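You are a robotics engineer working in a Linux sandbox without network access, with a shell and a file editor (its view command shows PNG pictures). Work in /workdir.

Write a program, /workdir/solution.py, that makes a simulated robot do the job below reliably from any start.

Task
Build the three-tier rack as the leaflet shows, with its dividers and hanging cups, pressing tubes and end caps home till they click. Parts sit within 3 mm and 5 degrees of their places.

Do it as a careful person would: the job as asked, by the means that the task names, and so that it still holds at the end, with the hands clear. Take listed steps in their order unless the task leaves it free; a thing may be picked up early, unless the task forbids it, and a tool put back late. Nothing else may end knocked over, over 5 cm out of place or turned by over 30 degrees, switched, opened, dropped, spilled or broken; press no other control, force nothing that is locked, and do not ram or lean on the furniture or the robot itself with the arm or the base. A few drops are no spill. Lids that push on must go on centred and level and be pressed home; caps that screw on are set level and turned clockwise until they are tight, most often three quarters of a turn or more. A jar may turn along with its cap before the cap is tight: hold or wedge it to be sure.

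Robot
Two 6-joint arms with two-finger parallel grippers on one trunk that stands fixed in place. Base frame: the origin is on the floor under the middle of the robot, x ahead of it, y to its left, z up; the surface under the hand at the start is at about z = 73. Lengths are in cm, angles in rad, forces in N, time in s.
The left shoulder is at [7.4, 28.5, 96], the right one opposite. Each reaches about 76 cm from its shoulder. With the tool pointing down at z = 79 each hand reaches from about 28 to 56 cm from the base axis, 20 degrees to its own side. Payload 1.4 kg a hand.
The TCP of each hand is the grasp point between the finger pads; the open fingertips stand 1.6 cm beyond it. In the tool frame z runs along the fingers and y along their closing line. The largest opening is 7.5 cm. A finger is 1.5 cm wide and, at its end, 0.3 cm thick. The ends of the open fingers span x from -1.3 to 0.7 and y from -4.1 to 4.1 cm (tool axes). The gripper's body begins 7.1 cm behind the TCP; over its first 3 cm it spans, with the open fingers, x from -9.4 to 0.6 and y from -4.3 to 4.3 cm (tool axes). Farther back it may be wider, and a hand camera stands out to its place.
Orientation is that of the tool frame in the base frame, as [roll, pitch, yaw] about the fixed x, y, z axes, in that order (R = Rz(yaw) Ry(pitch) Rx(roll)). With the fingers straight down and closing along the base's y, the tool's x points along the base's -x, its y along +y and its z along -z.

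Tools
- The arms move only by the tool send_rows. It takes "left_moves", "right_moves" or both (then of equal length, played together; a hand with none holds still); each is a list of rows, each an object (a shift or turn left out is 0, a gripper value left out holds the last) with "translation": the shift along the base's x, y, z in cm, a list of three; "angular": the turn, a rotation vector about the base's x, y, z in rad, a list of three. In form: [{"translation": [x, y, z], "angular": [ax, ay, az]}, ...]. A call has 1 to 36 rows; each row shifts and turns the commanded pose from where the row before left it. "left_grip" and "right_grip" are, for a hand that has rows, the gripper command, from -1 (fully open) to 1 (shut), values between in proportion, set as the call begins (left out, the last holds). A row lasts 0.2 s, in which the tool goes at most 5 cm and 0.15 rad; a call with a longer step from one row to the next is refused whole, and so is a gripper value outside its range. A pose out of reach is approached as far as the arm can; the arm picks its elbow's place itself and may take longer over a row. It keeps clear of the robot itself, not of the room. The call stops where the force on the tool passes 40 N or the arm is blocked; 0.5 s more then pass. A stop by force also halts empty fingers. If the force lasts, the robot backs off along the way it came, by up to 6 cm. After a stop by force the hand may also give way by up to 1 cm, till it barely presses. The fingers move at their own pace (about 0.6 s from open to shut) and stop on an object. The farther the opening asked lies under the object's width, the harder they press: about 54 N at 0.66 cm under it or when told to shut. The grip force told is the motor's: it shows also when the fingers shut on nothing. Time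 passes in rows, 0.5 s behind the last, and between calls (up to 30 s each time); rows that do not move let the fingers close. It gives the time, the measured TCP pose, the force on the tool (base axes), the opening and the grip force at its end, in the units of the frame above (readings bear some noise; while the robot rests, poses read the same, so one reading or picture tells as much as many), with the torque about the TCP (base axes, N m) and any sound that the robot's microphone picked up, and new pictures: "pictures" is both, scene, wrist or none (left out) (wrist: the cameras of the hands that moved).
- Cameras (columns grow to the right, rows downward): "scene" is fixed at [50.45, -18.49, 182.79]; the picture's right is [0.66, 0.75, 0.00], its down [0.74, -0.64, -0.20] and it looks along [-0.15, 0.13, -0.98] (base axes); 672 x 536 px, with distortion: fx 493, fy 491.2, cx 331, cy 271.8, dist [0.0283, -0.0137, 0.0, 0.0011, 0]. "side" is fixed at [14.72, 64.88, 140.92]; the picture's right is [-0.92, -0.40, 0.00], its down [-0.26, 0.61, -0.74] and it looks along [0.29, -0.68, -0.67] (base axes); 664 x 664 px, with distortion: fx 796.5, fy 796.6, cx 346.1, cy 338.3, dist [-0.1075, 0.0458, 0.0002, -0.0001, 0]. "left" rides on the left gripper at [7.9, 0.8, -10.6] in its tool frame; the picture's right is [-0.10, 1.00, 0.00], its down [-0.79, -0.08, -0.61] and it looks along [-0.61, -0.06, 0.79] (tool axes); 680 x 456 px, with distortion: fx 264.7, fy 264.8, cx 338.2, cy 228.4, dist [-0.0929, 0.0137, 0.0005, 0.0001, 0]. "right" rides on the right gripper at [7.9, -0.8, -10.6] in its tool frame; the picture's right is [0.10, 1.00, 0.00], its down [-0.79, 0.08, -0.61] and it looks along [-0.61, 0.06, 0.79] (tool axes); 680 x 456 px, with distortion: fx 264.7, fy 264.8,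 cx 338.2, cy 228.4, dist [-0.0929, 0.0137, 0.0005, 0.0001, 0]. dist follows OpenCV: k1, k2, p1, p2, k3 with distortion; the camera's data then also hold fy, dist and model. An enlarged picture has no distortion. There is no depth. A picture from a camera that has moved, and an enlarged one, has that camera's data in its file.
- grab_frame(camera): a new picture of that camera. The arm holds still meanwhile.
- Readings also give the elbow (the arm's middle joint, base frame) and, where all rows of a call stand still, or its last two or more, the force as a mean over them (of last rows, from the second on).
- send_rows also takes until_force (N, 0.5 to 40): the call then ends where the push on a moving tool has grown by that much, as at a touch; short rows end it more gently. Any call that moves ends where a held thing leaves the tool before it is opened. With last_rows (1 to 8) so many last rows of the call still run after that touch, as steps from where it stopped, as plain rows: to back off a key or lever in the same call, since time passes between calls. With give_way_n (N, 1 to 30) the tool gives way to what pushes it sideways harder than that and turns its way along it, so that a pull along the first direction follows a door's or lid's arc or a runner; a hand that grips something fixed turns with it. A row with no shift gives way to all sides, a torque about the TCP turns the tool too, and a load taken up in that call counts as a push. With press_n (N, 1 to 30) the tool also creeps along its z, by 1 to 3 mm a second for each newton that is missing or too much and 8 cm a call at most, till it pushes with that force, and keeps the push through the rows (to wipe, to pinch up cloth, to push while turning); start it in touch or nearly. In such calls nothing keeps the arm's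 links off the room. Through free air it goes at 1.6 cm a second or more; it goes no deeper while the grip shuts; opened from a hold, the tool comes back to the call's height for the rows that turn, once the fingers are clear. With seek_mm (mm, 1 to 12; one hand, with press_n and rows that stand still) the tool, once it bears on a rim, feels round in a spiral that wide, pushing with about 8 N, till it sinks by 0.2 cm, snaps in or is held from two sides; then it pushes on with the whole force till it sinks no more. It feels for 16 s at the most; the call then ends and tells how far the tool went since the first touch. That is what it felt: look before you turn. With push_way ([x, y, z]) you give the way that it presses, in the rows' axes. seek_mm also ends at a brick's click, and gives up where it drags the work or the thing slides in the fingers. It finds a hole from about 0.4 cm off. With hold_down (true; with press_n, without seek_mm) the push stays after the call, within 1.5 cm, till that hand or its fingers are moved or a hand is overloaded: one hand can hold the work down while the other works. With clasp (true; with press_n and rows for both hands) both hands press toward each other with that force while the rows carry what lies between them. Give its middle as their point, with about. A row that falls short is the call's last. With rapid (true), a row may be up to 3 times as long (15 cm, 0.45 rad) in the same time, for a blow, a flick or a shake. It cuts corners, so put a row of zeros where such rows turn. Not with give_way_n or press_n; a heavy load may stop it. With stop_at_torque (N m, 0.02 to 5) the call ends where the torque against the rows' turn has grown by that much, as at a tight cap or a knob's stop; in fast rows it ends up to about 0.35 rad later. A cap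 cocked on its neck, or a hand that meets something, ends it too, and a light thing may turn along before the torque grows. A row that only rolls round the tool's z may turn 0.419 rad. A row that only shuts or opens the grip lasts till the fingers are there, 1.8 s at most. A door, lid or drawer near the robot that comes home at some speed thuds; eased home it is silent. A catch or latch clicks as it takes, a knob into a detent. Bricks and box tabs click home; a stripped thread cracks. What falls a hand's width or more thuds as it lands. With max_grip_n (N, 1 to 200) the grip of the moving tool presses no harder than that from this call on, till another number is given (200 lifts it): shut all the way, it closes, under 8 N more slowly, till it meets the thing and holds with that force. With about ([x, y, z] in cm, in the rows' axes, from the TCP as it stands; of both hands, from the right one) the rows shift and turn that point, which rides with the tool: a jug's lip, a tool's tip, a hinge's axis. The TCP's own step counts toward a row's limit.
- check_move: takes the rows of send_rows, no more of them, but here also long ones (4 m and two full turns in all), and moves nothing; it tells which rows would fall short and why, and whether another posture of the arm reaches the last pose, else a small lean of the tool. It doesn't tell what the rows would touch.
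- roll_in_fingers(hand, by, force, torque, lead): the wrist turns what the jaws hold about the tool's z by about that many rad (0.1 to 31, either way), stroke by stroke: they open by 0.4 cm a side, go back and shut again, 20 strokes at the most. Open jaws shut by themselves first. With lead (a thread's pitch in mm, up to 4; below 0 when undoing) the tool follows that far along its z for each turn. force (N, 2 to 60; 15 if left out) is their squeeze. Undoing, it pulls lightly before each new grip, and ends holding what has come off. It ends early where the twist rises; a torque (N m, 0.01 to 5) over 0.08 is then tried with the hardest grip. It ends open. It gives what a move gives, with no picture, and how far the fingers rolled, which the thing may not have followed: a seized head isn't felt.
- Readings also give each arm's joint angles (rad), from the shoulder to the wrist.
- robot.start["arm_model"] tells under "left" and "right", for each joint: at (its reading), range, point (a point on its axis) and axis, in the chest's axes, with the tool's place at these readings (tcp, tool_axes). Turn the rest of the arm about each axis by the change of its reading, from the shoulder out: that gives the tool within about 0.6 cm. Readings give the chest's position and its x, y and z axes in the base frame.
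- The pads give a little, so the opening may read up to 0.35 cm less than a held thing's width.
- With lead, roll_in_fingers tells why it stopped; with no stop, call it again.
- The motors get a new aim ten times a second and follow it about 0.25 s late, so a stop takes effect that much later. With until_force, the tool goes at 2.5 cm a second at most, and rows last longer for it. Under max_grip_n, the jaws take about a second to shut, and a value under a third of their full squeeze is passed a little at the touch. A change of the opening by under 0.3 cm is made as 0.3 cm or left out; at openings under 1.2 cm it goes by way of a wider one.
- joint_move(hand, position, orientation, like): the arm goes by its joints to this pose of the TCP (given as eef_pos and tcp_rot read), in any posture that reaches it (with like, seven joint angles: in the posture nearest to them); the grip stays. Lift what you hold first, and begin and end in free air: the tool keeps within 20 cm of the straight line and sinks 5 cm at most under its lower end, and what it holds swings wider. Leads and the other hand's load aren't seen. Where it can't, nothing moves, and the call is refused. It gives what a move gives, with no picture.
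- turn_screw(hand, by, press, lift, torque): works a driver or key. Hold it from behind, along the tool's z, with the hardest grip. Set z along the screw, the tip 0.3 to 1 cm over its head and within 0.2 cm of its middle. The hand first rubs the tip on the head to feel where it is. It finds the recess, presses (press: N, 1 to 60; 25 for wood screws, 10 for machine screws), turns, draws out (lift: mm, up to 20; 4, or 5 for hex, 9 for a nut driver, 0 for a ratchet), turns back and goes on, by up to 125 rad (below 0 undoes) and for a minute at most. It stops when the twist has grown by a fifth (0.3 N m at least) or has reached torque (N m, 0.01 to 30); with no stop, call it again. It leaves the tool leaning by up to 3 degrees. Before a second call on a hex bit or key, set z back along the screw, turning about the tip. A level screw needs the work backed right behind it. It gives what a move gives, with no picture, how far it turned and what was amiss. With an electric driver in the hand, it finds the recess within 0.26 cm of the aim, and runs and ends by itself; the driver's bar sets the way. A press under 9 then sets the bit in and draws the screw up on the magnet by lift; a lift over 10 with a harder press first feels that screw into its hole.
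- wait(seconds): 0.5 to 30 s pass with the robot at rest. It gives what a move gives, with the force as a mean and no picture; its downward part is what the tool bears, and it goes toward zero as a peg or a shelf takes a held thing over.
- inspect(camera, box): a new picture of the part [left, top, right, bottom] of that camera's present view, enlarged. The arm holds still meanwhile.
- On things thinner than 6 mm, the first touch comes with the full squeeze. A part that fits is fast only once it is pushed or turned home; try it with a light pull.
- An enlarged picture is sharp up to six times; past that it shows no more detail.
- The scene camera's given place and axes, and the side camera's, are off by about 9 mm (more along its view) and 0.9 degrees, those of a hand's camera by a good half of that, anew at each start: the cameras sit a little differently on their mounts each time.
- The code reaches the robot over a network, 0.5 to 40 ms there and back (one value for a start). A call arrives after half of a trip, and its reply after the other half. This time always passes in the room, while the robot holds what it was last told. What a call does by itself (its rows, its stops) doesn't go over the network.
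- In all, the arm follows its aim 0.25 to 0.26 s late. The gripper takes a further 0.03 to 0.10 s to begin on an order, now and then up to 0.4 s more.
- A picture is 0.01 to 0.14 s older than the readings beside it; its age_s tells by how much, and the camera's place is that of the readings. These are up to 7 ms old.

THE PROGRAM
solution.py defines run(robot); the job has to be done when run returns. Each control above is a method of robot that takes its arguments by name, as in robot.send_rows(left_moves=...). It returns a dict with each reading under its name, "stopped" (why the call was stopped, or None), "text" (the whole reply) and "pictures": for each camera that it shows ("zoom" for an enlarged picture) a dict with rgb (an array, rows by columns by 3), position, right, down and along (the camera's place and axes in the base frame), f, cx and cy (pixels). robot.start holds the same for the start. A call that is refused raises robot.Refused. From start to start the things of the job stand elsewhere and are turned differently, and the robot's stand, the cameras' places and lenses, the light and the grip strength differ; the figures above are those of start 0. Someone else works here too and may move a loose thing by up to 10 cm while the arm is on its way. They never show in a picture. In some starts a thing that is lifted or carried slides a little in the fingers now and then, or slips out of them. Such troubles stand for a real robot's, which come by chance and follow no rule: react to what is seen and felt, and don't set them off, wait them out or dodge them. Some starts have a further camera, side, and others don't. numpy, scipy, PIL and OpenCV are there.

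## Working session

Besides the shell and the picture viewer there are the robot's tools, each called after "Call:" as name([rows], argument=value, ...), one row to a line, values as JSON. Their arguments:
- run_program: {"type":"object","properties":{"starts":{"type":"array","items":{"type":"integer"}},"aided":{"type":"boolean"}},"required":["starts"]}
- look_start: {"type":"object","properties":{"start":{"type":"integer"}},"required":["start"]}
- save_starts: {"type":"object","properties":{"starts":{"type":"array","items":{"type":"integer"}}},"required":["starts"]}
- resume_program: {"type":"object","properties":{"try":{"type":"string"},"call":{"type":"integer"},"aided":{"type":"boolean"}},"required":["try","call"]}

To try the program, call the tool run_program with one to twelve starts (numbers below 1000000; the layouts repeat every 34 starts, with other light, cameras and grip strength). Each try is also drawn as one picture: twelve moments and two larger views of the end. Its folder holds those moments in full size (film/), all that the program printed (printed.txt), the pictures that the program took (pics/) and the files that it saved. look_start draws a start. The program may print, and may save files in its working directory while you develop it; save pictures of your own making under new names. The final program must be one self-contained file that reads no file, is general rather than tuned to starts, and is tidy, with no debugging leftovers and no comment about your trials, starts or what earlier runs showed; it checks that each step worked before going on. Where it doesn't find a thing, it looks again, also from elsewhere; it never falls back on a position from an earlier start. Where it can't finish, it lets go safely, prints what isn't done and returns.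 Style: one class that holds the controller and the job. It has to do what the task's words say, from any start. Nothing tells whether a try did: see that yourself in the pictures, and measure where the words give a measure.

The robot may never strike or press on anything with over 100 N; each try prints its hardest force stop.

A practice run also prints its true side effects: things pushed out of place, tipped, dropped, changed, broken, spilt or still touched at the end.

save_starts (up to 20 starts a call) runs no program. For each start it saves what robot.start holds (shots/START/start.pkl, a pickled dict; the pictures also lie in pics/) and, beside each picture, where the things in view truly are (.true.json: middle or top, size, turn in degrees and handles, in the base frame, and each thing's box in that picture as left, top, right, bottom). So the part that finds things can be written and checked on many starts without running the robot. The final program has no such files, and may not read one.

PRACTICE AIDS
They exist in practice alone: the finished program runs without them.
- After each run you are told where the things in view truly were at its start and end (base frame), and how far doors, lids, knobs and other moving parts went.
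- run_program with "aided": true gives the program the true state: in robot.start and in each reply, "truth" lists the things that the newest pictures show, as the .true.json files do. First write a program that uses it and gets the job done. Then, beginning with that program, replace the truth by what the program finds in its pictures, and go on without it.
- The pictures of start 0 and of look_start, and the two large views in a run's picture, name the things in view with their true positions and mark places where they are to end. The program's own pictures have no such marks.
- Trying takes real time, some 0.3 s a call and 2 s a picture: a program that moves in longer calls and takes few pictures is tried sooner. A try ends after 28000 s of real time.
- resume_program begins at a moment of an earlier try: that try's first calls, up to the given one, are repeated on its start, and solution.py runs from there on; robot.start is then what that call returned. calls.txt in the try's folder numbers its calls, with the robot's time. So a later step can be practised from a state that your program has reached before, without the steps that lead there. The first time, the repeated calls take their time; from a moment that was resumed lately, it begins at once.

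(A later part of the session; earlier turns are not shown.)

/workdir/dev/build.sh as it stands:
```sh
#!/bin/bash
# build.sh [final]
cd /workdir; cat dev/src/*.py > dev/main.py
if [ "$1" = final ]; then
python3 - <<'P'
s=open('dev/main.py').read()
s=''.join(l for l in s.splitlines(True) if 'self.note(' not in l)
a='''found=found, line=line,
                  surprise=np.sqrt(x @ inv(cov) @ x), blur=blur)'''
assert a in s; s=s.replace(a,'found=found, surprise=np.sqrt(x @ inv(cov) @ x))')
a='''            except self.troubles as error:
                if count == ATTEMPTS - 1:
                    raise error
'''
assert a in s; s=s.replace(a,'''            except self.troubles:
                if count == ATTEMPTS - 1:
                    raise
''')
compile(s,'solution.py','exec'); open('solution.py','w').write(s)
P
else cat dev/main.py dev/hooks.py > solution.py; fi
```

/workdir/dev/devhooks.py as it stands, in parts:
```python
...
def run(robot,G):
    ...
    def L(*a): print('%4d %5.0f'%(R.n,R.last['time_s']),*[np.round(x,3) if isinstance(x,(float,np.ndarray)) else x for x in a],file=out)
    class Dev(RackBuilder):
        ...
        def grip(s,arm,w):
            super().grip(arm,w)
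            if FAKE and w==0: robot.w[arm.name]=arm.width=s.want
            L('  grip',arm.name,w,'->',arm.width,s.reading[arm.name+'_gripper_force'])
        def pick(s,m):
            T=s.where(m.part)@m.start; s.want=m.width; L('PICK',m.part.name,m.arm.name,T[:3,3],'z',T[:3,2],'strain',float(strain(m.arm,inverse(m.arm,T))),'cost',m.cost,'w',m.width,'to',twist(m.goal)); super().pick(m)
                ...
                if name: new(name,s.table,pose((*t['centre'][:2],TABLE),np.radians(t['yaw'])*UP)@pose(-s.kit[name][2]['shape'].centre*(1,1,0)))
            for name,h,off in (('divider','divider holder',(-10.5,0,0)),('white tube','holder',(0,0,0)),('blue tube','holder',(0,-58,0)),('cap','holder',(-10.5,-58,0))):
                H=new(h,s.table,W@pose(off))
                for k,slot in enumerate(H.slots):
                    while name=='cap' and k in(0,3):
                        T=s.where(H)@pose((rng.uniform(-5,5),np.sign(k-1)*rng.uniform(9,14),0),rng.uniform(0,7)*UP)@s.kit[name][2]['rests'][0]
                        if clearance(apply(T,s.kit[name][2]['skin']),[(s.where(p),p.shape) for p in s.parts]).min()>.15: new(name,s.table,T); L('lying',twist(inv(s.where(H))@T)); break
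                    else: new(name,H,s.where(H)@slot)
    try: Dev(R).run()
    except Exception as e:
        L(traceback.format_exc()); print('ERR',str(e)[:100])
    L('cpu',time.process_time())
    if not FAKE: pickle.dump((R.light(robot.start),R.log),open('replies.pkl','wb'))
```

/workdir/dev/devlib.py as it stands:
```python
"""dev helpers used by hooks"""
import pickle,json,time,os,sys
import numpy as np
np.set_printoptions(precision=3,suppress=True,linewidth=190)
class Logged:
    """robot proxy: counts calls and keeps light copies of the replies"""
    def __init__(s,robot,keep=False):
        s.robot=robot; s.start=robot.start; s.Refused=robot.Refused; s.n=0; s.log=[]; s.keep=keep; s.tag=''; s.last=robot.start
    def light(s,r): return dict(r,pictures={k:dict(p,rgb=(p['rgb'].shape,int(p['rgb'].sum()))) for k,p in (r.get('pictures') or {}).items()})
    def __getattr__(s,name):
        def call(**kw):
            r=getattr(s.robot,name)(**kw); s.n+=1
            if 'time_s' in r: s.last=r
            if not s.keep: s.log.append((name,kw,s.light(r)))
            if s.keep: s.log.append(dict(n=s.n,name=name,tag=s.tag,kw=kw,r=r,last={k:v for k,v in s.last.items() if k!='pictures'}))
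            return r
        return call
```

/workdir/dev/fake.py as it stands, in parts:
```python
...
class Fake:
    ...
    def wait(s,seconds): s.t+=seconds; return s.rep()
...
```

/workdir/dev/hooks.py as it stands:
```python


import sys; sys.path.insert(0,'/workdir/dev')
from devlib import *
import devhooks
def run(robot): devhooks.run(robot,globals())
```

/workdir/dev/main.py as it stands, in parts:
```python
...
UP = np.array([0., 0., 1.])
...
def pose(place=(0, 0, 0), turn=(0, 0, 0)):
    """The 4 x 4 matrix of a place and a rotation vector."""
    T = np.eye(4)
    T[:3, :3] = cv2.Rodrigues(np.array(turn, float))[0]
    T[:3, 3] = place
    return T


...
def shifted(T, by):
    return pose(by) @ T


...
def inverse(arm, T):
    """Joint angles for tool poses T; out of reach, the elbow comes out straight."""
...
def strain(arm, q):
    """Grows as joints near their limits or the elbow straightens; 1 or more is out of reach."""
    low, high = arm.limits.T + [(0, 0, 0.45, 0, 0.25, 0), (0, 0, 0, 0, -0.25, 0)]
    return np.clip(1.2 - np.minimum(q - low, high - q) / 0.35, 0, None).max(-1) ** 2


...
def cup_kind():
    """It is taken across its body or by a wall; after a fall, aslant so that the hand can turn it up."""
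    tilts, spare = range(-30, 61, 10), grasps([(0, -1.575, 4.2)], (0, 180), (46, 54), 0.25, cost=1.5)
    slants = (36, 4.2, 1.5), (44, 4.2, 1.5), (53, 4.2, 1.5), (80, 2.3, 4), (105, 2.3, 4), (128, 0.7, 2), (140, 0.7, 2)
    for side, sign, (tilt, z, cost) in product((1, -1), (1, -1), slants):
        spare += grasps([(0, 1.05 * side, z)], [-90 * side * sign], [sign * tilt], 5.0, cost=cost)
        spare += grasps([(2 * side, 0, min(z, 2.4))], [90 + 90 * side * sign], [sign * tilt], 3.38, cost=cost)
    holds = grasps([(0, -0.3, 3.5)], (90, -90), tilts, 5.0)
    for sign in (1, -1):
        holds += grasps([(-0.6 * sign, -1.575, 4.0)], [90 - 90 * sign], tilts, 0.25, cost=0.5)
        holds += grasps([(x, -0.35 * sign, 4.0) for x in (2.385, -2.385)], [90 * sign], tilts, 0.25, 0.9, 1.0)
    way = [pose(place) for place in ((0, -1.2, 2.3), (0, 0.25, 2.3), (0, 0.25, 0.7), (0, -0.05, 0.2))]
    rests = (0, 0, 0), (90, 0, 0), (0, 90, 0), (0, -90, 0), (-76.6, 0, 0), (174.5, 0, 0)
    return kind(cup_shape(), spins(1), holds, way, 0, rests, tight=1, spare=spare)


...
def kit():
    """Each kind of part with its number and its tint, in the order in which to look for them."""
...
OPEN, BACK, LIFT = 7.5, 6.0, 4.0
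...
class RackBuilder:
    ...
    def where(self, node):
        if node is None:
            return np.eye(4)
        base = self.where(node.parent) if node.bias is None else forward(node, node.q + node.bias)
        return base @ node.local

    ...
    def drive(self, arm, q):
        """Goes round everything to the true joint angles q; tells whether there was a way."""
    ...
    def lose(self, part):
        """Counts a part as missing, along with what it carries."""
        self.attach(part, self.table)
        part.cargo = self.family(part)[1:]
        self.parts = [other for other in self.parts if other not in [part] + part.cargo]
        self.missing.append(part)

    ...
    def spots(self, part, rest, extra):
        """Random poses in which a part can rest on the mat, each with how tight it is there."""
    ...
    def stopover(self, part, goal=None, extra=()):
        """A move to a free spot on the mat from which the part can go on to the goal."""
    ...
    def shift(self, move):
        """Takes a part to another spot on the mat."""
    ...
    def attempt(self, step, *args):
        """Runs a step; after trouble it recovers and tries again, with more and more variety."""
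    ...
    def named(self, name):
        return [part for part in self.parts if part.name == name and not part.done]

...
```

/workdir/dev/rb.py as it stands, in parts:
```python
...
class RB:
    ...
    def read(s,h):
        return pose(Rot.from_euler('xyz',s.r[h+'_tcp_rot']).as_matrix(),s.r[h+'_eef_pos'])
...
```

```bash
cd /workdir; sed -i 's/(80, 2.3, 4), (105, 2.3, 4)/(75, 1.6, 3), (100, 1.6, 3)/' dev/src/d_parts.py; dev/build.sh; cd dev; python3 - <<'E'
from main import *
g=kit()['cup'][2]['grasps']; print(len(g.costs))
for T,w,c,b in zip(g.tools,g.widths,g.costs,g.bars):
    if b and w==3.38: print(T[:3,3].round(1),T[:3,2].round(2),T[2,0].round(1),round(c,1),end=' | ')
E
cd ..; (timeout 560 python3 dev/w20.py 2 > /tmp/a.txt 2>&1 &  timeout 560 python3 dev/w20.py 3 > /tmp/b.txt 2>&1; wait); echo; cat /tmp/a.txt /tmp/b.txt | tr -d "'," | cut -c1-170
```

```text
86
[ 2.3 -0.   1.7] [-0.97  0.   -0.26] -1.0 4.0 | [ 2.3 -0.   1.5] [-0.98  0.    0.17] -1.0 5.0 | [ 2.2 -0.   0.5] [-0.79  0.    0.62] -0.8 5.5 | [ 2.2 -0.   0.5] [-0.64  0.    0.77] -0.6 6.3 | [2.3 0.  1.7] [-0.97  0.   -0.26] 1.0 5.2 | [2.3 0.  1.5] [-0.98  0.    0.17] 1.0 6.7 | [2.2 0.  0.5] [-0.79  0.    0.62] 0.8 7.7 | [2.2 0.  0.5] [-0.64  0.    0.77] 0.6 8.7 | [-2.3  0.   1.7] [ 0.97  0.   -0.26] -1.0 4.0 | [-2.3  0.   1.5] [0.98 0.   0.17] -1.0 5.0 | [-2.2  0.   0.5] [0.79 0.   0.62] -0.8 5.5 | [-2.2  0.   0.5] [0.64 0.   0.77] -0.6 6.3 | [-2.3  0.   1.7] [ 0.97 -0.   -0.26] 1.0 5.2 | [-2.3  0.   1.5] [ 0.98 -0.    0.17] 1.0 6.7 | [-2.2  0.   0.5] [ 0.79 -0.    0.62] 0.8 7.7 | [-2.2  0.   0.5] [ 0.64 -0.    0.77] 0.6 8.7 | 
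2 [38.22 21.16] [l4.3>2 l2.4>0 OK 0.8] 1s
2 [53.73  5.29] [F F F F F] 1s
2 [ 38.98 -29.44] [r5.4>2 r2.2>0 OK 1.4] 1s
2 [62.43 -1.68] [F F F F F] 1s
2 [ 40.71 -28.73] [r4.4>2 r2.6>0 OK 1.5] 1s
2 [50.03 -9.64] [r6.6>2 r2.5>0 OK 1.3] 1s
2 [61.1   6.25] [F F F F F] 1s
3 [59.88 15.93] [l6.0>3 l2.3>0 OK 0.9] 1s
3 [31.43 37.53] [l4.4>3 l2.2>0 OK 0.7] 1s
3 [42.18 35.02] [l4.3>3 l2.5>0 OK 1.0] 1s
3 [53.37 -4.48] [F F F r7.8>3 r2.6>0 OK 0.8] 2s
3 [ 45.05 -21.76] [r5.4>3 r2.5>0 OK 0.9] 1s
3 [53.7  16.86] [l6.6>3 l2.4>0 OK 0.8] 1s
3 [ 42.54 -22.11] [r5.6>3 r2.2>0 OK 0.8] 1s
```

```bash
cd /workdir; python3 - <<'E'
s=open('dev/devhooks.py').read()
s=s.replace('''    try: Dev(R).run()''','''    MODE=open('/workdir/dev/mode.txt').read().split()
    class Drop(Dev):
        def build(s):
            s.attempt(s.survey); rng=np.random.default_rng(int(os.getcwd().split('start')[-1].split('_')[0]))
            def state(p): return int(np.argmax([r[2,:3]@s.where(p)[2,:3] for r in p.rests]))
            def drop(p):
                m=s.stopover(p); s.pick(m); a=m.arm
                mid=s.where(s.table)[:3,3]; spots,c=s.spots(p,p.rests[0],()); c=c+norm((spots[:,:3,3]-mid)*(1,.2,0),axis=1)/6; goal=shifted(m.goal,(spots[c.argmin()]-m.goal)[:3,3]+rng.uniform(12,22)*UP)
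                for _ in range(30):
                    T=goal@pose(turn=rng.normal(size=3)*.4)@inv(p.local)
                    if strain(a,inverse(a,T))<.8 and s.drive(a,inverse(a,T)): break
                a.load=None; s.lose(p); s.grip(a,OPEN); R.wait(seconds=2); L('DROPPED',s.where(p)[:3,3])
            def right(p):
                if p in s.missing: raise RuntimeError('missing')
                L('STATE',state(p),s.where(p)[:3,3])
                for _ in range(4):
                    s.shift(s.stopover(p,pose((28,0,97),-np.pi/2*UP)))
                    if state(p)==0: L('RIGHTED'); return
                raise RuntimeError('not upright')
            cups=s.named(' '.join(MODE[1:]))
            for p in cups+cups[:1]:
                s.attempt(drop,p); s.attempt(right,p)
    try: (Drop if MODE[0]=='drop' else Dev)(R).run()''')
open('dev/devhooks.py','w').write(s)
E
echo "drop cup" > dev/mode.txt; dev/build.sh
```

```text
(no output)
```

Call:
run_program(starts=[204,206,208,209,210,211])

```text
start 204: the program ran to its end; ended at 311 s after 206 calls; force stops 0; side effects: none; picture: runs/031_start204/film.png
truly, at the start (base frame, cm): cream rack tray middle [40.4, -12.4, 75.4], turned -42.0 degrees; green rack tray middle [24.6, 18.8, 75.4], turned 72.0 degrees; pink rack tray middle [27.0, -38.8, 75.4], turned 88.0 degrees; yellow tray divider middle [40.5, 29.9, 76.2], turned -90.0 degrees; yellow tray divider middle [40.5, 25.3, 76.2], turned -90.0 degrees; yellow tray divider middle [40.5, 20.7, 76.2], turned -90.0 degrees; yellow tray divider middle [40.5, 16.1, 76.2], turned -90.0 degrees; purple hanging cup middle [23.9, -1.9, 76.0], turned -170.0 degrees; purple hanging cup middle [18.7, -14.0, 76.0], turned -1.0 degrees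; long white tube middle [51.0, 29.9, 80.2], turned -90.0 degrees; long white tube middle [51.0, 25.3, 80.2], turned -90.0 degrees; long white tube middle [51.0, 20.7, 80.2], turned -90.0 degrees; long white tube middle [51.0, 16.1, 80.2], turned -90.0 degrees; short blue tube middle [51.0, -28.1, 79.0], turned -90.0 degrees; short blue tube middle [51.0, -32.7, 79.0], turned -90.0 degrees; short blue tube middle [51.0, -37.3, 79.0], turned -90.0 degrees
truly, at the end (base frame, cm): cream rack tray middle [40.4, -12.4, 75.4], turned -42.0 degrees; green rack tray middle [24.6, 18.8, 75.4], turned 72.0 degrees; pink rack tray middle [27.0, -38.8, 75.4], turned 88.0 degrees; yellow tray divider middle [40.5, 29.9, 76.2], turned -90.0 degrees; yellow tray divider middle [40.5, 25.3, 76.2], turned -90.0 degrees; yellow tray divider middle [40.5, 20.7, 76.2], turned -90.0 degrees; yellow tray divider middle [40.5, 16.1, 76.2], turned -90.0 degrees; purple hanging cup middle [25.8, -18.8, 76.0], turned 135.0 degrees; purple hanging cup middle [30.2, 1.2, 76.0], turned 37.0 degrees; long white tube middle [51.0, 29.9, 80.2], turned -90.0 degrees; long white tube middle [51.0, 25.3, 80.2], turned -90.0 degrees; long white tube middle [51.0, 20.7, 80.2], turned -90.0 degrees; long white tube middle [51.0, 16.1, 80.2], turned -90.0 degrees; short blue tube middle [51.0, -28.1, 79.0], turned -90.0 degrees; short blue tube middle [51.0, -32.7, 79.0], turned -90.0 degrees; short blue tube middle [51.0, -37.3, 79.0], turned -90.0 degrees

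start 206: the program ran to its end; ended at 149 s after 104 calls; force stops 0; side effects: none; picture: runs/031_start206/film.png
truly, at the start (base frame, cm): cream rack tray middle [54.3, -17.0, 75.4], turned 75.0 degrees; green rack tray middle [41.5, 18.0, 75.4], turned -90.0 degrees; pink rack tray middle [41.5, -40.0, 75.4], turned -90.0 degrees; yellow tray divider middle [55.5, 24.9, 76.2], turned -90.0 degrees; yellow tray divider middle [55.5, 20.3, 76.2], turned -90.0 degrees; yellow tray divider middle [55.5, 15.7, 76.2], turned -90.0 degrees; yellow tray divider middle [55.5, 11.1, 76.2], turned -90.0 degrees; purple hanging cup middle [36.8, -14.0, 76.0], turned -76.0 degrees; purple hanging cup middle [35.7, -24.7, 76.0], turned 119.0 degrees; long white tube middle [66.0, 24.9, 80.2], turned -90.0 degrees; long white tube middle [66.0, 20.3, 80.2], turned -90.0 degrees; long white tube middle [66.0, 15.7, 80.2], turned -90.0 degrees; long white tube middle [66.0, 11.1, 80.2], turned -90.0 degrees; short blue tube middle [66.0, -33.1, 79.0], turned -90.0 degrees; short blue tube middle [66.0, -37.7, 79.0], turned -90.0 degrees; short blue tube middle [66.0, -42.3, 79.0], turned -90.0 degrees
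truly, at the end (base frame, cm): cream rack tray middle [54.3, -17.0, 75.4], turned 75.0 degrees; green rack tray middle [41.5, 18.0, 75.4], turned -90.0 degrees; pink rack tray middle [41.5, -40.0, 75.4], turned -90.0 degrees; yellow tray divider middle [55.5, 24.8, 76.2], turned -90.0 degrees; yellow tray divider middle [55.5, 20.3, 76.2], turned -90.0 degrees; yellow tray divider middle [55.5, 15.7, 76.2], turned -90.0 degrees; yellow tray divider middle [55.5, 11.1, 76.2], turned -90.0 degrees; purple hanging cup middle [63.0, 3.5, 75.6], turned -51.0 degrees; purple hanging cup middle [35.7, -24.7, 76.0], turned 119.0 degrees; long white tube middle [66.0, 24.9, 80.2], turned -90.0 degrees; long white tube middle [66.0, 20.3, 80.2], turned -90.0 degrees; long white tube middle [66.0, 15.7, 80.2], turned -90.0 degrees; long white tube middle [66.0, 11.1, 80.2], turned -90.0 degrees; short blue tube middle [66.0, -33.1, 79.0], turned -90.0 degrees; short blue tube middle [66.0, -37.7, 79.0], turned -90.0 degrees; short blue tube middle [66.0, -42.3, 79.0], turned -90.0 degrees
Stopped, as no grasp takes the cup to its place. Not in place: green tray, pink tray, cream tray, cup, cup, divider, divider, divider, divider, blue tube, blue tube, blue tube, blue tube, white tube, white tube, white tube, white tube, cap, cap, cap, cap.

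start 208: the program ran to its end; ended at 345 s after 238 calls; force stops 0; side effects: none; picture: runs/031_start208/film.png
truly, at the start (base frame, cm): cream rack tray middle [42.9, 1.6, 75.4], turned -157.0 degrees; green rack tray middle [26.5, 23.0, 75.4], turned -90.0 degrees; pink rack tray middle [28.0, -36.6, 75.4], turned 77.0 degrees; yellow tray divider middle [40.5, 29.9, 76.2], turned -90.0 degrees; yellow tray divider middle [40.5, 25.3, 76.2], turned -90.0 degrees; yellow tray divider middle [40.5, 20.7, 76.2], turned -90.0 degrees; yellow tray divider middle [40.5, 16.1, 76.2], turned -90.0 degrees; purple hanging cup middle [23.6, 3.5, 76.0], turned 170.0 degrees; purple hanging cup middle [50.9, -16.0, 76.0], turned -21.0 degrees; long white tube middle [51.0, 29.9, 80.2], turned -90.0 degrees; long white tube middle [51.0, 25.3, 80.2], turned -90.0 degrees; long white tube middle [51.0, 20.7, 80.2], turned -90.0 degrees; long white tube middle [51.0, 16.1, 80.2], turned -90.0 degrees; short blue tube middle [51.0, -28.1, 79.0], turned -90.0 degrees; short blue tube middle [51.0, -32.7, 79.0], turned -90.0 degrees; short blue tube middle [51.0, -37.3, 79.0], turned -90.0 degrees
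truly, at the end (base frame, cm): cream rack tray middle [42.9, 1.6, 75.4], turned -157.0 degrees; green rack tray middle [26.5, 23.0, 75.4], turned -90.0 degrees; pink rack tray middle [28.0, -36.6, 75.4], turned 77.0 degrees; yellow tray divider middle [40.5, 29.9, 76.2], turned -90.0 degrees; yellow tray divider middle [40.5, 25.3, 76.2], turned -90.0 degrees; yellow tray divider middle [40.5, 20.7, 76.2], turned -90.0 degrees; yellow tray divider middle [40.5, 16.1, 76.2], turned -90.0 degrees; purple hanging cup middle [23.6, 3.5, 76.0], turned 170.0 degrees; purple hanging cup middle [46.7, -24.8, 76.9], turned 145.0 degrees; long white tube middle [51.0, 29.9, 80.2], turned -90.0 degrees; long white tube middle [51.0, 25.3, 80.2], turned -90.0 degrees; long white tube middle [51.0, 20.7, 80.2], turned -90.0 degrees; long white tube middle [51.0, 16.1, 80.2], turned -90.0 degrees; short blue tube middle [51.0, -28.1, 79.0], turned -90.0 degrees; short blue tube middle [51.0, -32.7, 79.0], turned -90.0 degrees; short blue tube middle [51.0, -37.3, 79.0], turned -90.0 degrees
Stopped, as missing. Not in place: green tray, pink tray, cream tray, cup, cup, divider, divider, divider, divider, blue tube, blue tube, blue tube, blue tube, white tube, white tube, white tube, white tube, cap, cap, cap, cap.

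start 209: the program ran to its end; ended at 96 s after 74 calls; force stops 0; side effects: none; picture: runs/031_start209/film.png
truly, at the start (base frame, cm): cream rack tray middle [49.5, 2.6, 75.4], turned 101.0 degrees; green rack tray middle [32.9, 31.7, 75.4], turned 90.0 degrees; pink rack tray middle [36.5, -30.0, 75.4], turned -90.0 degrees; yellow tray divider middle [50.5, 34.9, 76.2], turned -90.0 degrees; yellow tray divider middle [50.5, 30.3, 76.2], turned -90.0 degrees; yellow tray divider middle [50.5, 25.7, 76.2], turned -90.0 degrees; yellow tray divider middle [50.5, 21.1, 76.2], turned -90.0 degrees; purple hanging cup middle [36.2, 14.6, 76.0], turned 64.0 degrees; purple hanging cup middle [28.5, -4.2, 76.0], turned 82.0 degrees; long white tube middle [61.0, 34.9, 80.2], turned -90.0 degrees; long white tube middle [61.0, 30.3, 80.2], turned -90.0 degrees; long white tube middle [61.0, 25.7, 80.2], turned -90.0 degrees; long white tube middle [61.0, 21.1, 80.2], turned -90.0 degrees; short blue tube middle [61.0, -23.1, 79.0], turned -90.0 degrees; short blue tube middle [61.0, -27.7, 79.0], turned -90.0 degrees; short blue tube middle [61.0, -32.3, 79.0], turned -90.0 degrees
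truly, at the end (base frame, cm): cream rack tray middle [49.5, 2.6, 75.4], turned 101.0 degrees; green rack tray middle [32.9, 31.7, 75.4], turned 90.0 degrees; pink rack tray middle [36.5, -30.0, 75.4], turned -90.0 degrees; yellow tray divider middle [50.5, 34.9, 76.2], turned -90.0 degrees; yellow tray divider middle [50.5, 30.3, 76.2], turned -90.0 degrees; yellow tray divider middle [50.5, 25.7, 76.2], turned -90.0 degrees; yellow tray divider middle [50.5, 21.1, 76.2], turned -90.0 degrees; purple hanging cup middle [44.4, -20.0, 75.6], turned 16.0 degrees; purple hanging cup middle [28.5, -4.2, 76.0], turned 82.0 degrees; long white tube middle [61.0, 34.9, 80.2], turned -90.0 degrees; long white tube middle [61.0, 30.3, 80.2], turned -90.0 degrees; long white tube middle [61.0, 25.7, 80.2], turned -90.0 degrees; long white tube middle [61.0, 21.1, 80.2], turned -90.0 degrees; short blue tube middle [61.0, -23.1, 79.0], turned -90.0 degrees; short blue tube middle [61.0, -27.7, 79.0], turned -90.0 degrees; short blue tube middle [61.0, -32.3, 79.0], turned -90.0 degrees
Stopped, as no grasp takes the cup to its place. Not in place: green tray, pink tray, cream tray, cup, cup, divider, divider, divider, divider, blue tube, blue tube, blue tube, blue tube, white tube, white tube, white tube, white tube, cap, cap, cap, cap.

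start 210: the program ran to its end; ended at 386 s after 246 calls; force stops 0; side effects: none; picture: runs/031_start210/film.png
truly, at the start (base frame, cm): cream rack tray middle [43.6, 4.1, 75.4], turned 20.0 degrees; green rack tray middle [26.5, 28.0, 75.4], turned -90.0 degrees; pink rack tray middle [26.5, -30.0, 75.4], turned -90.0 degrees; yellow tray divider middle [40.5, 34.9, 76.2], turned -90.0 degrees; yellow tray divider middle [40.5, 30.3, 76.2], turned -90.0 degrees; yellow tray divider middle [40.5, 25.7, 76.2], turned -90.0 degrees; yellow tray divider middle [40.5, 21.1, 76.2], turned -90.0 degrees; purple hanging cup middle [24.3, 2.6, 76.0], turned -143.0 degrees; purple hanging cup middle [30.5, -13.0, 76.0], turned -71.0 degrees; long white tube middle [51.0, 34.9, 80.2], turned -90.0 degrees; long white tube middle [51.0, 30.3, 80.2], turned -90.0 degrees; long white tube middle [51.0, 25.7, 80.2], turned -90.0 degrees; long white tube middle [51.0, 21.1, 80.2], turned -90.0 degrees; short blue tube middle [51.0, -23.1, 79.0], turned -90.0 degrees; short blue tube middle [51.0, -27.7, 79.0], turned -90.0 degrees; short blue tube middle [51.0, -32.3, 79.0], turned -90.0 degrees
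truly, at the end (base frame, cm): cream rack tray middle [43.6, 4.1, 75.4], turned 20.0 degrees; green rack tray middle [26.5, 28.0, 75.4], turned -90.0 degrees; pink rack tray middle [26.5, -30.0, 75.4], turned -90.0 degrees; yellow tray divider middle [40.5, 34.9, 76.2], turned -90.0 degrees; yellow tray divider middle [40.5, 30.3, 76.2], turned -90.0 degrees; yellow tray divider middle [40.5, 25.7, 76.2], turned -90.0 degrees; yellow tray divider middle [40.5, 21.1, 76.2], turned -90.0 degrees; purple hanging cup middle [43.4, -9.4, 75.5], turned -82.0 degrees; purple hanging cup middle [48.3, -7.8, 76.0], turned -82.0 degrees; long white tube middle [51.0, 34.9, 80.2], turned -90.0 degrees; long white tube middle [51.0, 30.3, 80.2], turned -90.0 degrees; long white tube middle [51.0, 25.7, 80.2], turned -90.0 degrees; long white tube middle [51.0, 21.1, 80.2], turned -90.0 degrees; short blue tube middle [51.0, -23.1, 79.0], turned -90.0 degrees; short blue tube middle [51.0, -27.7, 79.0], turned -90.0 degrees; short blue tube middle [51.0, -32.3, 79.0], turned -90.0 degrees
Stopped, as the cup is not where it was. Not in place: green tray, pink tray, cream tray, cup, cup, divider, divider, divider, divider, blue tube, blue tube, blue tube, blue tube, white tube, white tube, white tube, white tube, cap, cap, cap, cap.

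start 211: the program ran to its end; ended at 268 s after 172 calls; force stops 0; side effects: none; picture: runs/031_start211/film.png
truly, at the start (base frame, cm): cream rack tray middle [50.8, 0.0, 75.4], turned -98.0 degrees; green rack tray middle [32.0, 28.4, 75.4], turned -90.0 degrees; pink rack tray middle [31.7, -36.8, 75.4], turned -78.0 degrees; yellow tray divider middle [46.0, 35.2, 76.2], turned -90.0 degrees; yellow tray divider middle [46.0, 30.6, 76.2], turned -90.0 degrees; yellow tray divider middle [46.0, 26.0, 76.2], turned -90.0 degrees; yellow tray divider middle [45.9, 21.4, 76.2], turned -90.0 degrees; purple hanging cup middle [25.9, 4.1, 76.0], turned -170.0 degrees; purple hanging cup middle [28.3, -11.1, 76.0], turned 112.0 degrees; long white tube middle [56.5, 35.1, 80.2], turned -90.0 degrees; long white tube middle [56.5, 30.5, 80.2], turned -90.0 degrees; long white tube middle [56.5, 25.9, 80.2], turned -90.0 degrees; long white tube middle [56.4, 21.3, 80.2], turned -90.0 degrees; short blue tube middle [56.1, -22.9, 79.0], turned -90.0 degrees; short blue tube middle [56.1, -27.5, 79.0], turned -90.0 degrees; short blue tube middle [56.1, -32.1, 79.0], turned -90.0 degrees
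truly, at the end (base frame, cm): cream rack tray middle [50.8, 0.0, 75.4], turned -98.0 degrees; green rack tray middle [32.0, 28.4, 75.4], turned -90.0 degrees; pink rack tray middle [31.7, -36.8, 75.4], turned -78.0 degrees; yellow tray divider middle [46.0, 35.2, 76.2], turned -90.0 degrees; yellow tray divider middle [46.0, 30.6, 76.2], turned -90.0 degrees; yellow tray divider middle [46.0, 26.0, 76.2], turned -90.0 degrees; yellow tray divider middle [45.9, 21.4, 76.2], turned -90.0 degrees; purple hanging cup middle [37.1, -1.5, 76.0], turned 4.0 degrees; purple hanging cup middle [39.8, 11.0, 76.0], turned -87.0 degrees; long white tube middle [56.5, 35.1, 80.2], turned -90.0 degrees; long white tube middle [56.5, 30.5, 80.2], turned -90.0 degrees; long white tube middle [56.5, 25.9, 80.2], turned -90.0 degrees; long white tube middle [56.4, 21.3, 80.2], turned -90.0 degrees; short blue tube middle [56.1, -22.9, 79.0], turned -90.0 degrees; short blue tube middle [56.1, -27.5, 79.0], turned -90.0 degrees; short blue tube middle [56.1, -32.1, 79.0], turned -90.0 degrees
```

```bash
cd /workdir; for n in 204 206 208 209 210 211; do echo == $n; sed -n '/DROPPED/,$p' runs/031_start$n/log.txt | grep "DROPPED\|STATE\|RIGHTED\|TROUBLE\|PICK\|locate" | awk '/locate/{ if ($(NF)!="" ) {sub(/ \[[^]]*\]$/,""); } } {print}' | sed 's/strain.*cost/cost/; s/ to \[.*//; s/RuntimeError//' | tr -s ' ' | cut -c1-100 | awk '/locate/{if($(NF-1)<0.45)next}{print}' | head -22; done
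```

```text
== 204
 60 71 DROPPED [38.035 5.128 90.534]
 60 71 TROUBLE ('missing')
 64 77 locate cup [46.966 8.824 75.97 ] 0.878 0.514
 64 77 STATE 5 [47.44 9.158 78.232]
 64 77 PICK cup left [46.296 8.578 77.882] z [ 0.506 0.257 -0.824] cost 9.65 w 5.0
 85 111 PICK cup right [ 27.787 -19.617 76.506] z [ 0.105 0.711 -0.695] cost 3.917 w 5.0
 107 150 TROUBLE ('the cup is not where it was put')
 111 156 locate cup [25.897 -2.258 75.973] 0.757 0.607
 111 156 STATE 4 [25.308 -0.065 75.2 ]
 111 156 PICK cup right [26.998 -3.095 76.57 ] z [-0.219 0.391 -0.894] cost 0.724 w 5.0
 128 184 RIGHTED
 128 184 PICK cup right [ 21.039 -14.813 78.389] z [ 0.003 0.175 -0.984] cost 1.707 w 0.25
 142 203 DROPPED [32.977 5.07 88.115]
 142 203 TROUBLE ('missing')
 147 212 locate cup [33.206 4.833 75.929] 0.88 0.672
 147 212 STATE 0 [33.093 4.733 73.51 ]
 147 212 PICK cup left [33.189 4.611 77.27 ] z [ 0.301 -0.398 -0.867] cost 0.198 w 5.0
 164 236 RIGHTED
 164 236 PICK cup right [40.727 5.563 77.294] z [ 0.312 0.14 -0.94 ] cost 0.128 w 5.0
 180 264 DROPPED [39.128 6.067 92.399]
 180 264 TROUBLE ('missing')
 184 271 locate cup [40.991 10.216 75.916] 0.769 0.251
== 206
 58 72 DROPPED [52.157 0.307 94.033]
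 58 72 TROUBLE ('missing')
 62 79 locate cup [63.095 5.456 75.969] 0.472 0.655
 66 87 locate cup [31.914 -3.409 75.969] 0.616 0.696
 66 87 STATE 1 [30.61 -3.453 73.999]
 66 87 PICK cup right [33.077 -6.999 75.48 ] z [-0.319 0.468 -0.824] cost 3.101 w 5.0
 70 97 TROUBLE ('the cup is not where it was')
 82 112 STATE 4 [63.269 2.703 75.53 ]
 82 112 TROUBLE ('no grasp takes the cup to its place')
 82 112 STATE 4 [63.269 2.703 75.53 ]
 82 112 PICK cup left [60.307 6.641 77.836] z [ 0.101 -0.763 -0.638] cost 3.979 w 0.25
 92 129 TROUBLE ('the fingers missed the cup')
 94 132 STATE 4 [63.499 3.585 74.87 ]
 94 132 TROUBLE ('no grasp takes the cup to its place')
 102 147 locate cup [62.219 2.916 75.925] 0.789 0.427
 102 147 STATE 1 [65.004 4.798 75.196]
 102 147 TROUBLE ('no grasp takes the cup to its place')
 104 147 locate cup [62.226 2.912 75.924] 0.805 0.419
 104 147 STATE 1 [65. 4.802 75.194]
 104 147 TROUBLE ('no grasp takes the cup to its place')
== 208
 56 72 DROPPED [ 38.922 -14.816 94.93 ]
 56 72 TROUBLE ('missing')
 90 121 locate cup [ 55.947 -33.24 76.036] 0.667 0.303
 94 127 TROUBLE ('missing')
 109 151 locate cup [ 48.983 -22.287 76.036] 0.902 -0.941
 113 158 locate cup [ 54.53 -24.808 76.036] 0.466 0.345
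 118 165 STATE 2 [ 45.84 -23.638 75.388]
 118 165 PICK cup right [ 46.058 -23.819 78.213] z [ 0.222 -0.149 -0.964] cost 4.246 w 3.38
 126 176 TROUBLE ('the fingers missed the cup')
 128 179 STATE 2 [ 46.267 -24.13 75.478]
 128 179 PICK cup right [ 46.472 -24.293 78.305] z [ 0.227 -0.155 -0.961] cost 4.653 w 3.38
 131 180 TROUBLE ('the cup is not where it was')
 150 208 locate cup [ 54.471 -24.852 76.036] 0.593 0.341
 150 208 STATE 2 [ 52.062 -24.067 76.363]
 150 208 PICK cup right [ 52.001 -25.743 78.653] z [ 0.009 0.258 -0.966] cost 5.152 w 3.38
 154 218 TROUBLE ('the cup is not where it was')
 192 272 TROUBLE ('missing')
 234 333 TROUBLE ('missing')
== 209
 63 79 DROPPED [ 45.769 -14.399 88.336]
 63 79 TROUBLE ('missing')
 68 88 locate cup [ 43.83 -19.384 76.014] 0.712 0.316
 68 88 STATE 1 [ 43.954 -17.458 75.281]
 68 88 TROUBLE ('no grasp takes the cup to its place')
 68 88 STATE 1 [ 43.954 -17.458 75.281]
 68 88 TROUBLE ('no grasp takes the cup to its place')
 68 88 STATE 1 [ 43.954 -17.458 75.281]
 68 88 TROUBLE ('no grasp takes the cup to its place')
 70 88 locate cup [ 43.827 -19.381 76.013] 0.693 0.307
 70 88 STATE 1 [ 43.949 -17.459 75.28 ]
 70 88 TROUBLE ('no grasp takes the cup to its place')
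 72 88 locate cup [ 43.825 -19.379 76.013] 0.715 0.307
 72 88 STATE 1 [ 43.947 -17.457 75.279]
 72 88 TROUBLE ('no grasp takes the cup to its place')
 74 88 locate cup [ 43.822 -19.376 76.012] 0.715 0.307
 74 88 STATE 1 [ 43.95 -17.455 75.279]
 74 88 TROUBLE ('no grasp takes the cup to its place')
== 210
 52 74 DROPPED [ 36.853 -11.088 92.584]
 52 74 TROUBLE ('missing')
 56 82 locate cup [43.883 -5.768 76.013] 0.778 0.163
 56 82 STATE 4 [42.873 -3.538 75.239]
 56 82 PICK cup right [43.528 -6.946 76.608] z [-0.084 0.44 -0.894] cost 0.798 w 5.0
 74 111 RIGHTED
 74 111 PICK cup left [23.357 2.88 77.39 ] z [-0.103 0.14 -0.985] cost 0.295 w 5.0
 90 140 DROPPED [ 37.877 -10.751 94.683]
 90 140 TROUBLE ('missing')
 99 156 locate cup [ 40.408 -11.05 76.016] 0.488 0.247
 99 156 STATE 4 [ 40.959 -11.2 75.348]
 99 156 PICK cup right [41.283 -9.919 77.041] z [-0.006 -0.027 -1. ] cost 5.684 w 5.0
 103 163 TROUBLE ('the cup is not where it was')
 139 215 TROUBLE ('missing')
 175 270 TROUBLE ('missing')
 201 310 locate cup [43.59 -9.787 76.117] 0.542 -0.263
 211 323 TROUBLE ('missing')
 229 351 STATE 4 [41.897 -8.604 75.144]
 229 351 PICK cup left [41.89 -5.864 78.859] z [ 0.175 -0.823 -0.54 ] cost 0.778 w 0.25
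 237 367 TROUBLE ('the fingers missed the cup')
 239 370 STATE 4 [42.092 -8.719 75.187]
 239 370 PICK cup left [42.128 -6.002 78.925] z [-0.005 -0.829 -0.559] cost 0.743 w 0.25
== 211
 51 73 DROPPED [39.788 8.827 89.652]
 51 73 TROUBLE ('missing')
 55 78 locate cup [36.651 5.882 75.898] 0.821 0.715
 55 78 STATE 1 [38.219 7.192 75.164]
 55 78 PICK cup right [34.49 4.897 76.459] z [ 0.512 0.314 -0.799] cost 3.399 w 5.0
 73 104 PICK cup left [32.072 7.75 76.457] z [ 0.239 0.553 -0.798] cost 2.571 w 5.0
 94 142 RIGHTED
 94 142 PICK cup left [ 28.63 -11.362 77.264] z [-0.162 -0.064 -0.985] cost 0.168 w 5.0
 108 167 DROPPED [40.428 9.622 88.446]
 108 167 TROUBLE ('missing')
 112 172 locate cup [40.276 9.511 75.824] 0.968 0.865
 112 172 STATE 0 [40.377 9.588 73.401]
 112 172 PICK cup left [40.029 9.799 77.183] z [ 0.293 -0.178 -0.939] cost 0.172 w 5.0
 130 196 RIGHTED
 130 196 PICK cup right [34.854 -5.04 77.198] z [-0.069 0.161 -0.985] cost 0.128 w 5.0
 146 225 DROPPED [39.021 -1.58 89.755]
 146 225 TROUBLE ('missing')
 150 232 locate cup [ 32.047 -16.569 75.786] 0.93 0.834
 150 232 STATE 0 [ 32.117 -16.656 73.366]
 150 232 PICK cup left [ 32.053 -16.795 77.126] z [-0.201 -0.457 -0.866] cost 0.171 w 5.0
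 169 260 RIGHTED
```

```bash
cd /workdir && echo run > dev/mode.txt && cat dev/mode.txt && mkdir -p bak/src_031 && cp dev/src/* bak/src_031/ && cat dev/build.sh && wc -l dev/src/* && dev/build.sh && ls -la solution.py && head -c 1500 solution.py
```

```text
run
#!/bin/bash
# build.sh [final]
cd /workdir; cat dev/src/*.py > dev/main.py
if [ "$1" = final ]; then
python3 - <<'P'
s=open('dev/main.py').read()
s=''.join(l for l in s.splitlines(True) if 'self.note(' not in l)
a='''found=found, line=line,
                  surprise=np.sqrt(x @ inv(cov) @ x), blur=blur)'''
assert a in s; s=s.replace(a,'found=found, surprise=np.sqrt(x @ inv(cov) @ x))')
a='''            except self.troubles as error:
                if count == ATTEMPTS - 1:
                    raise error
'''
assert a in s; s=s.replace(a,'''            except self.troubles:
                if count == ATTEMPTS - 1:
                    raise
''')
compile(s,'solution.py','exec'); open('solution.py','w').write(s)
P
else cat dev/main.py dev/hooks.py > solution.py; fi
  259 dev/src/a_geom.py
  253 dev/src/b_vis.py
   93 dev/src/c_arm.py
  118 dev/src/d_parts.py
  461 dev/src/e_core.py
  213 dev/src/f_find.py
  494 dev/src/g_job.py
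 1891 total
-rw-r--r-- 1 agent agent 94960 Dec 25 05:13 solution.py
"""Builds the three-tier rack with two arms.

Every part has an edge model. The models are fitted to the pictures, and a
Kalman filter joins the fits into one estimate of the parts, the cameras'
mounts and the arms' joint errors. Each part is picked up, lined up by sight,
pressed home and checked. Lengths are in cm, angles in rad, forces in N.
"""
import re
from contextlib import suppress
from functools import cache
from itertools import product
from types import SimpleNamespace

import cv2
import numpy as np
from numpy.linalg import inv, norm
from scipy.sparse.csgraph import dijkstra
from scipy.spatial import ConvexHull
from scipy.spatial.transform import Rotation

DEG = np.pi / 180
UP = np.array([0., 0., 1.])
TABLE, MAT = 73.6, (18.0, 43.0)
Record = type("Record", (SimpleNamespace,), {"__eq__": object.__eq__})


# ---------------------------------------------------------------- poses

def unit(v):
    return v / (norm(v, axis=-1, keepdims=True) + 1e-12)


def pose(place=(0, 0, 0), turn=(0, 0, 0)):
    """The 4 x 4 matrix of a place and a rotation vector."""
    T = np.eye(4)
    T[:3, :3] = cv2.Rodrigues(np.array(turn, float))[0]
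    T[:3, 3] = place
    return T


def frame(axes, place):
    """The 4 x 4 matrix of a place and three axes, made orthonormal."""
    return pose(place, Rotation.from_matrix(np.transpose(axes)).as_rotvec())


def twist(T):
    """Place and rotation vector of a pose, as six numbers."""
    return np.r_[T[:3, 3], Rotation.from_matrix(T[:3, :3]).as_
```

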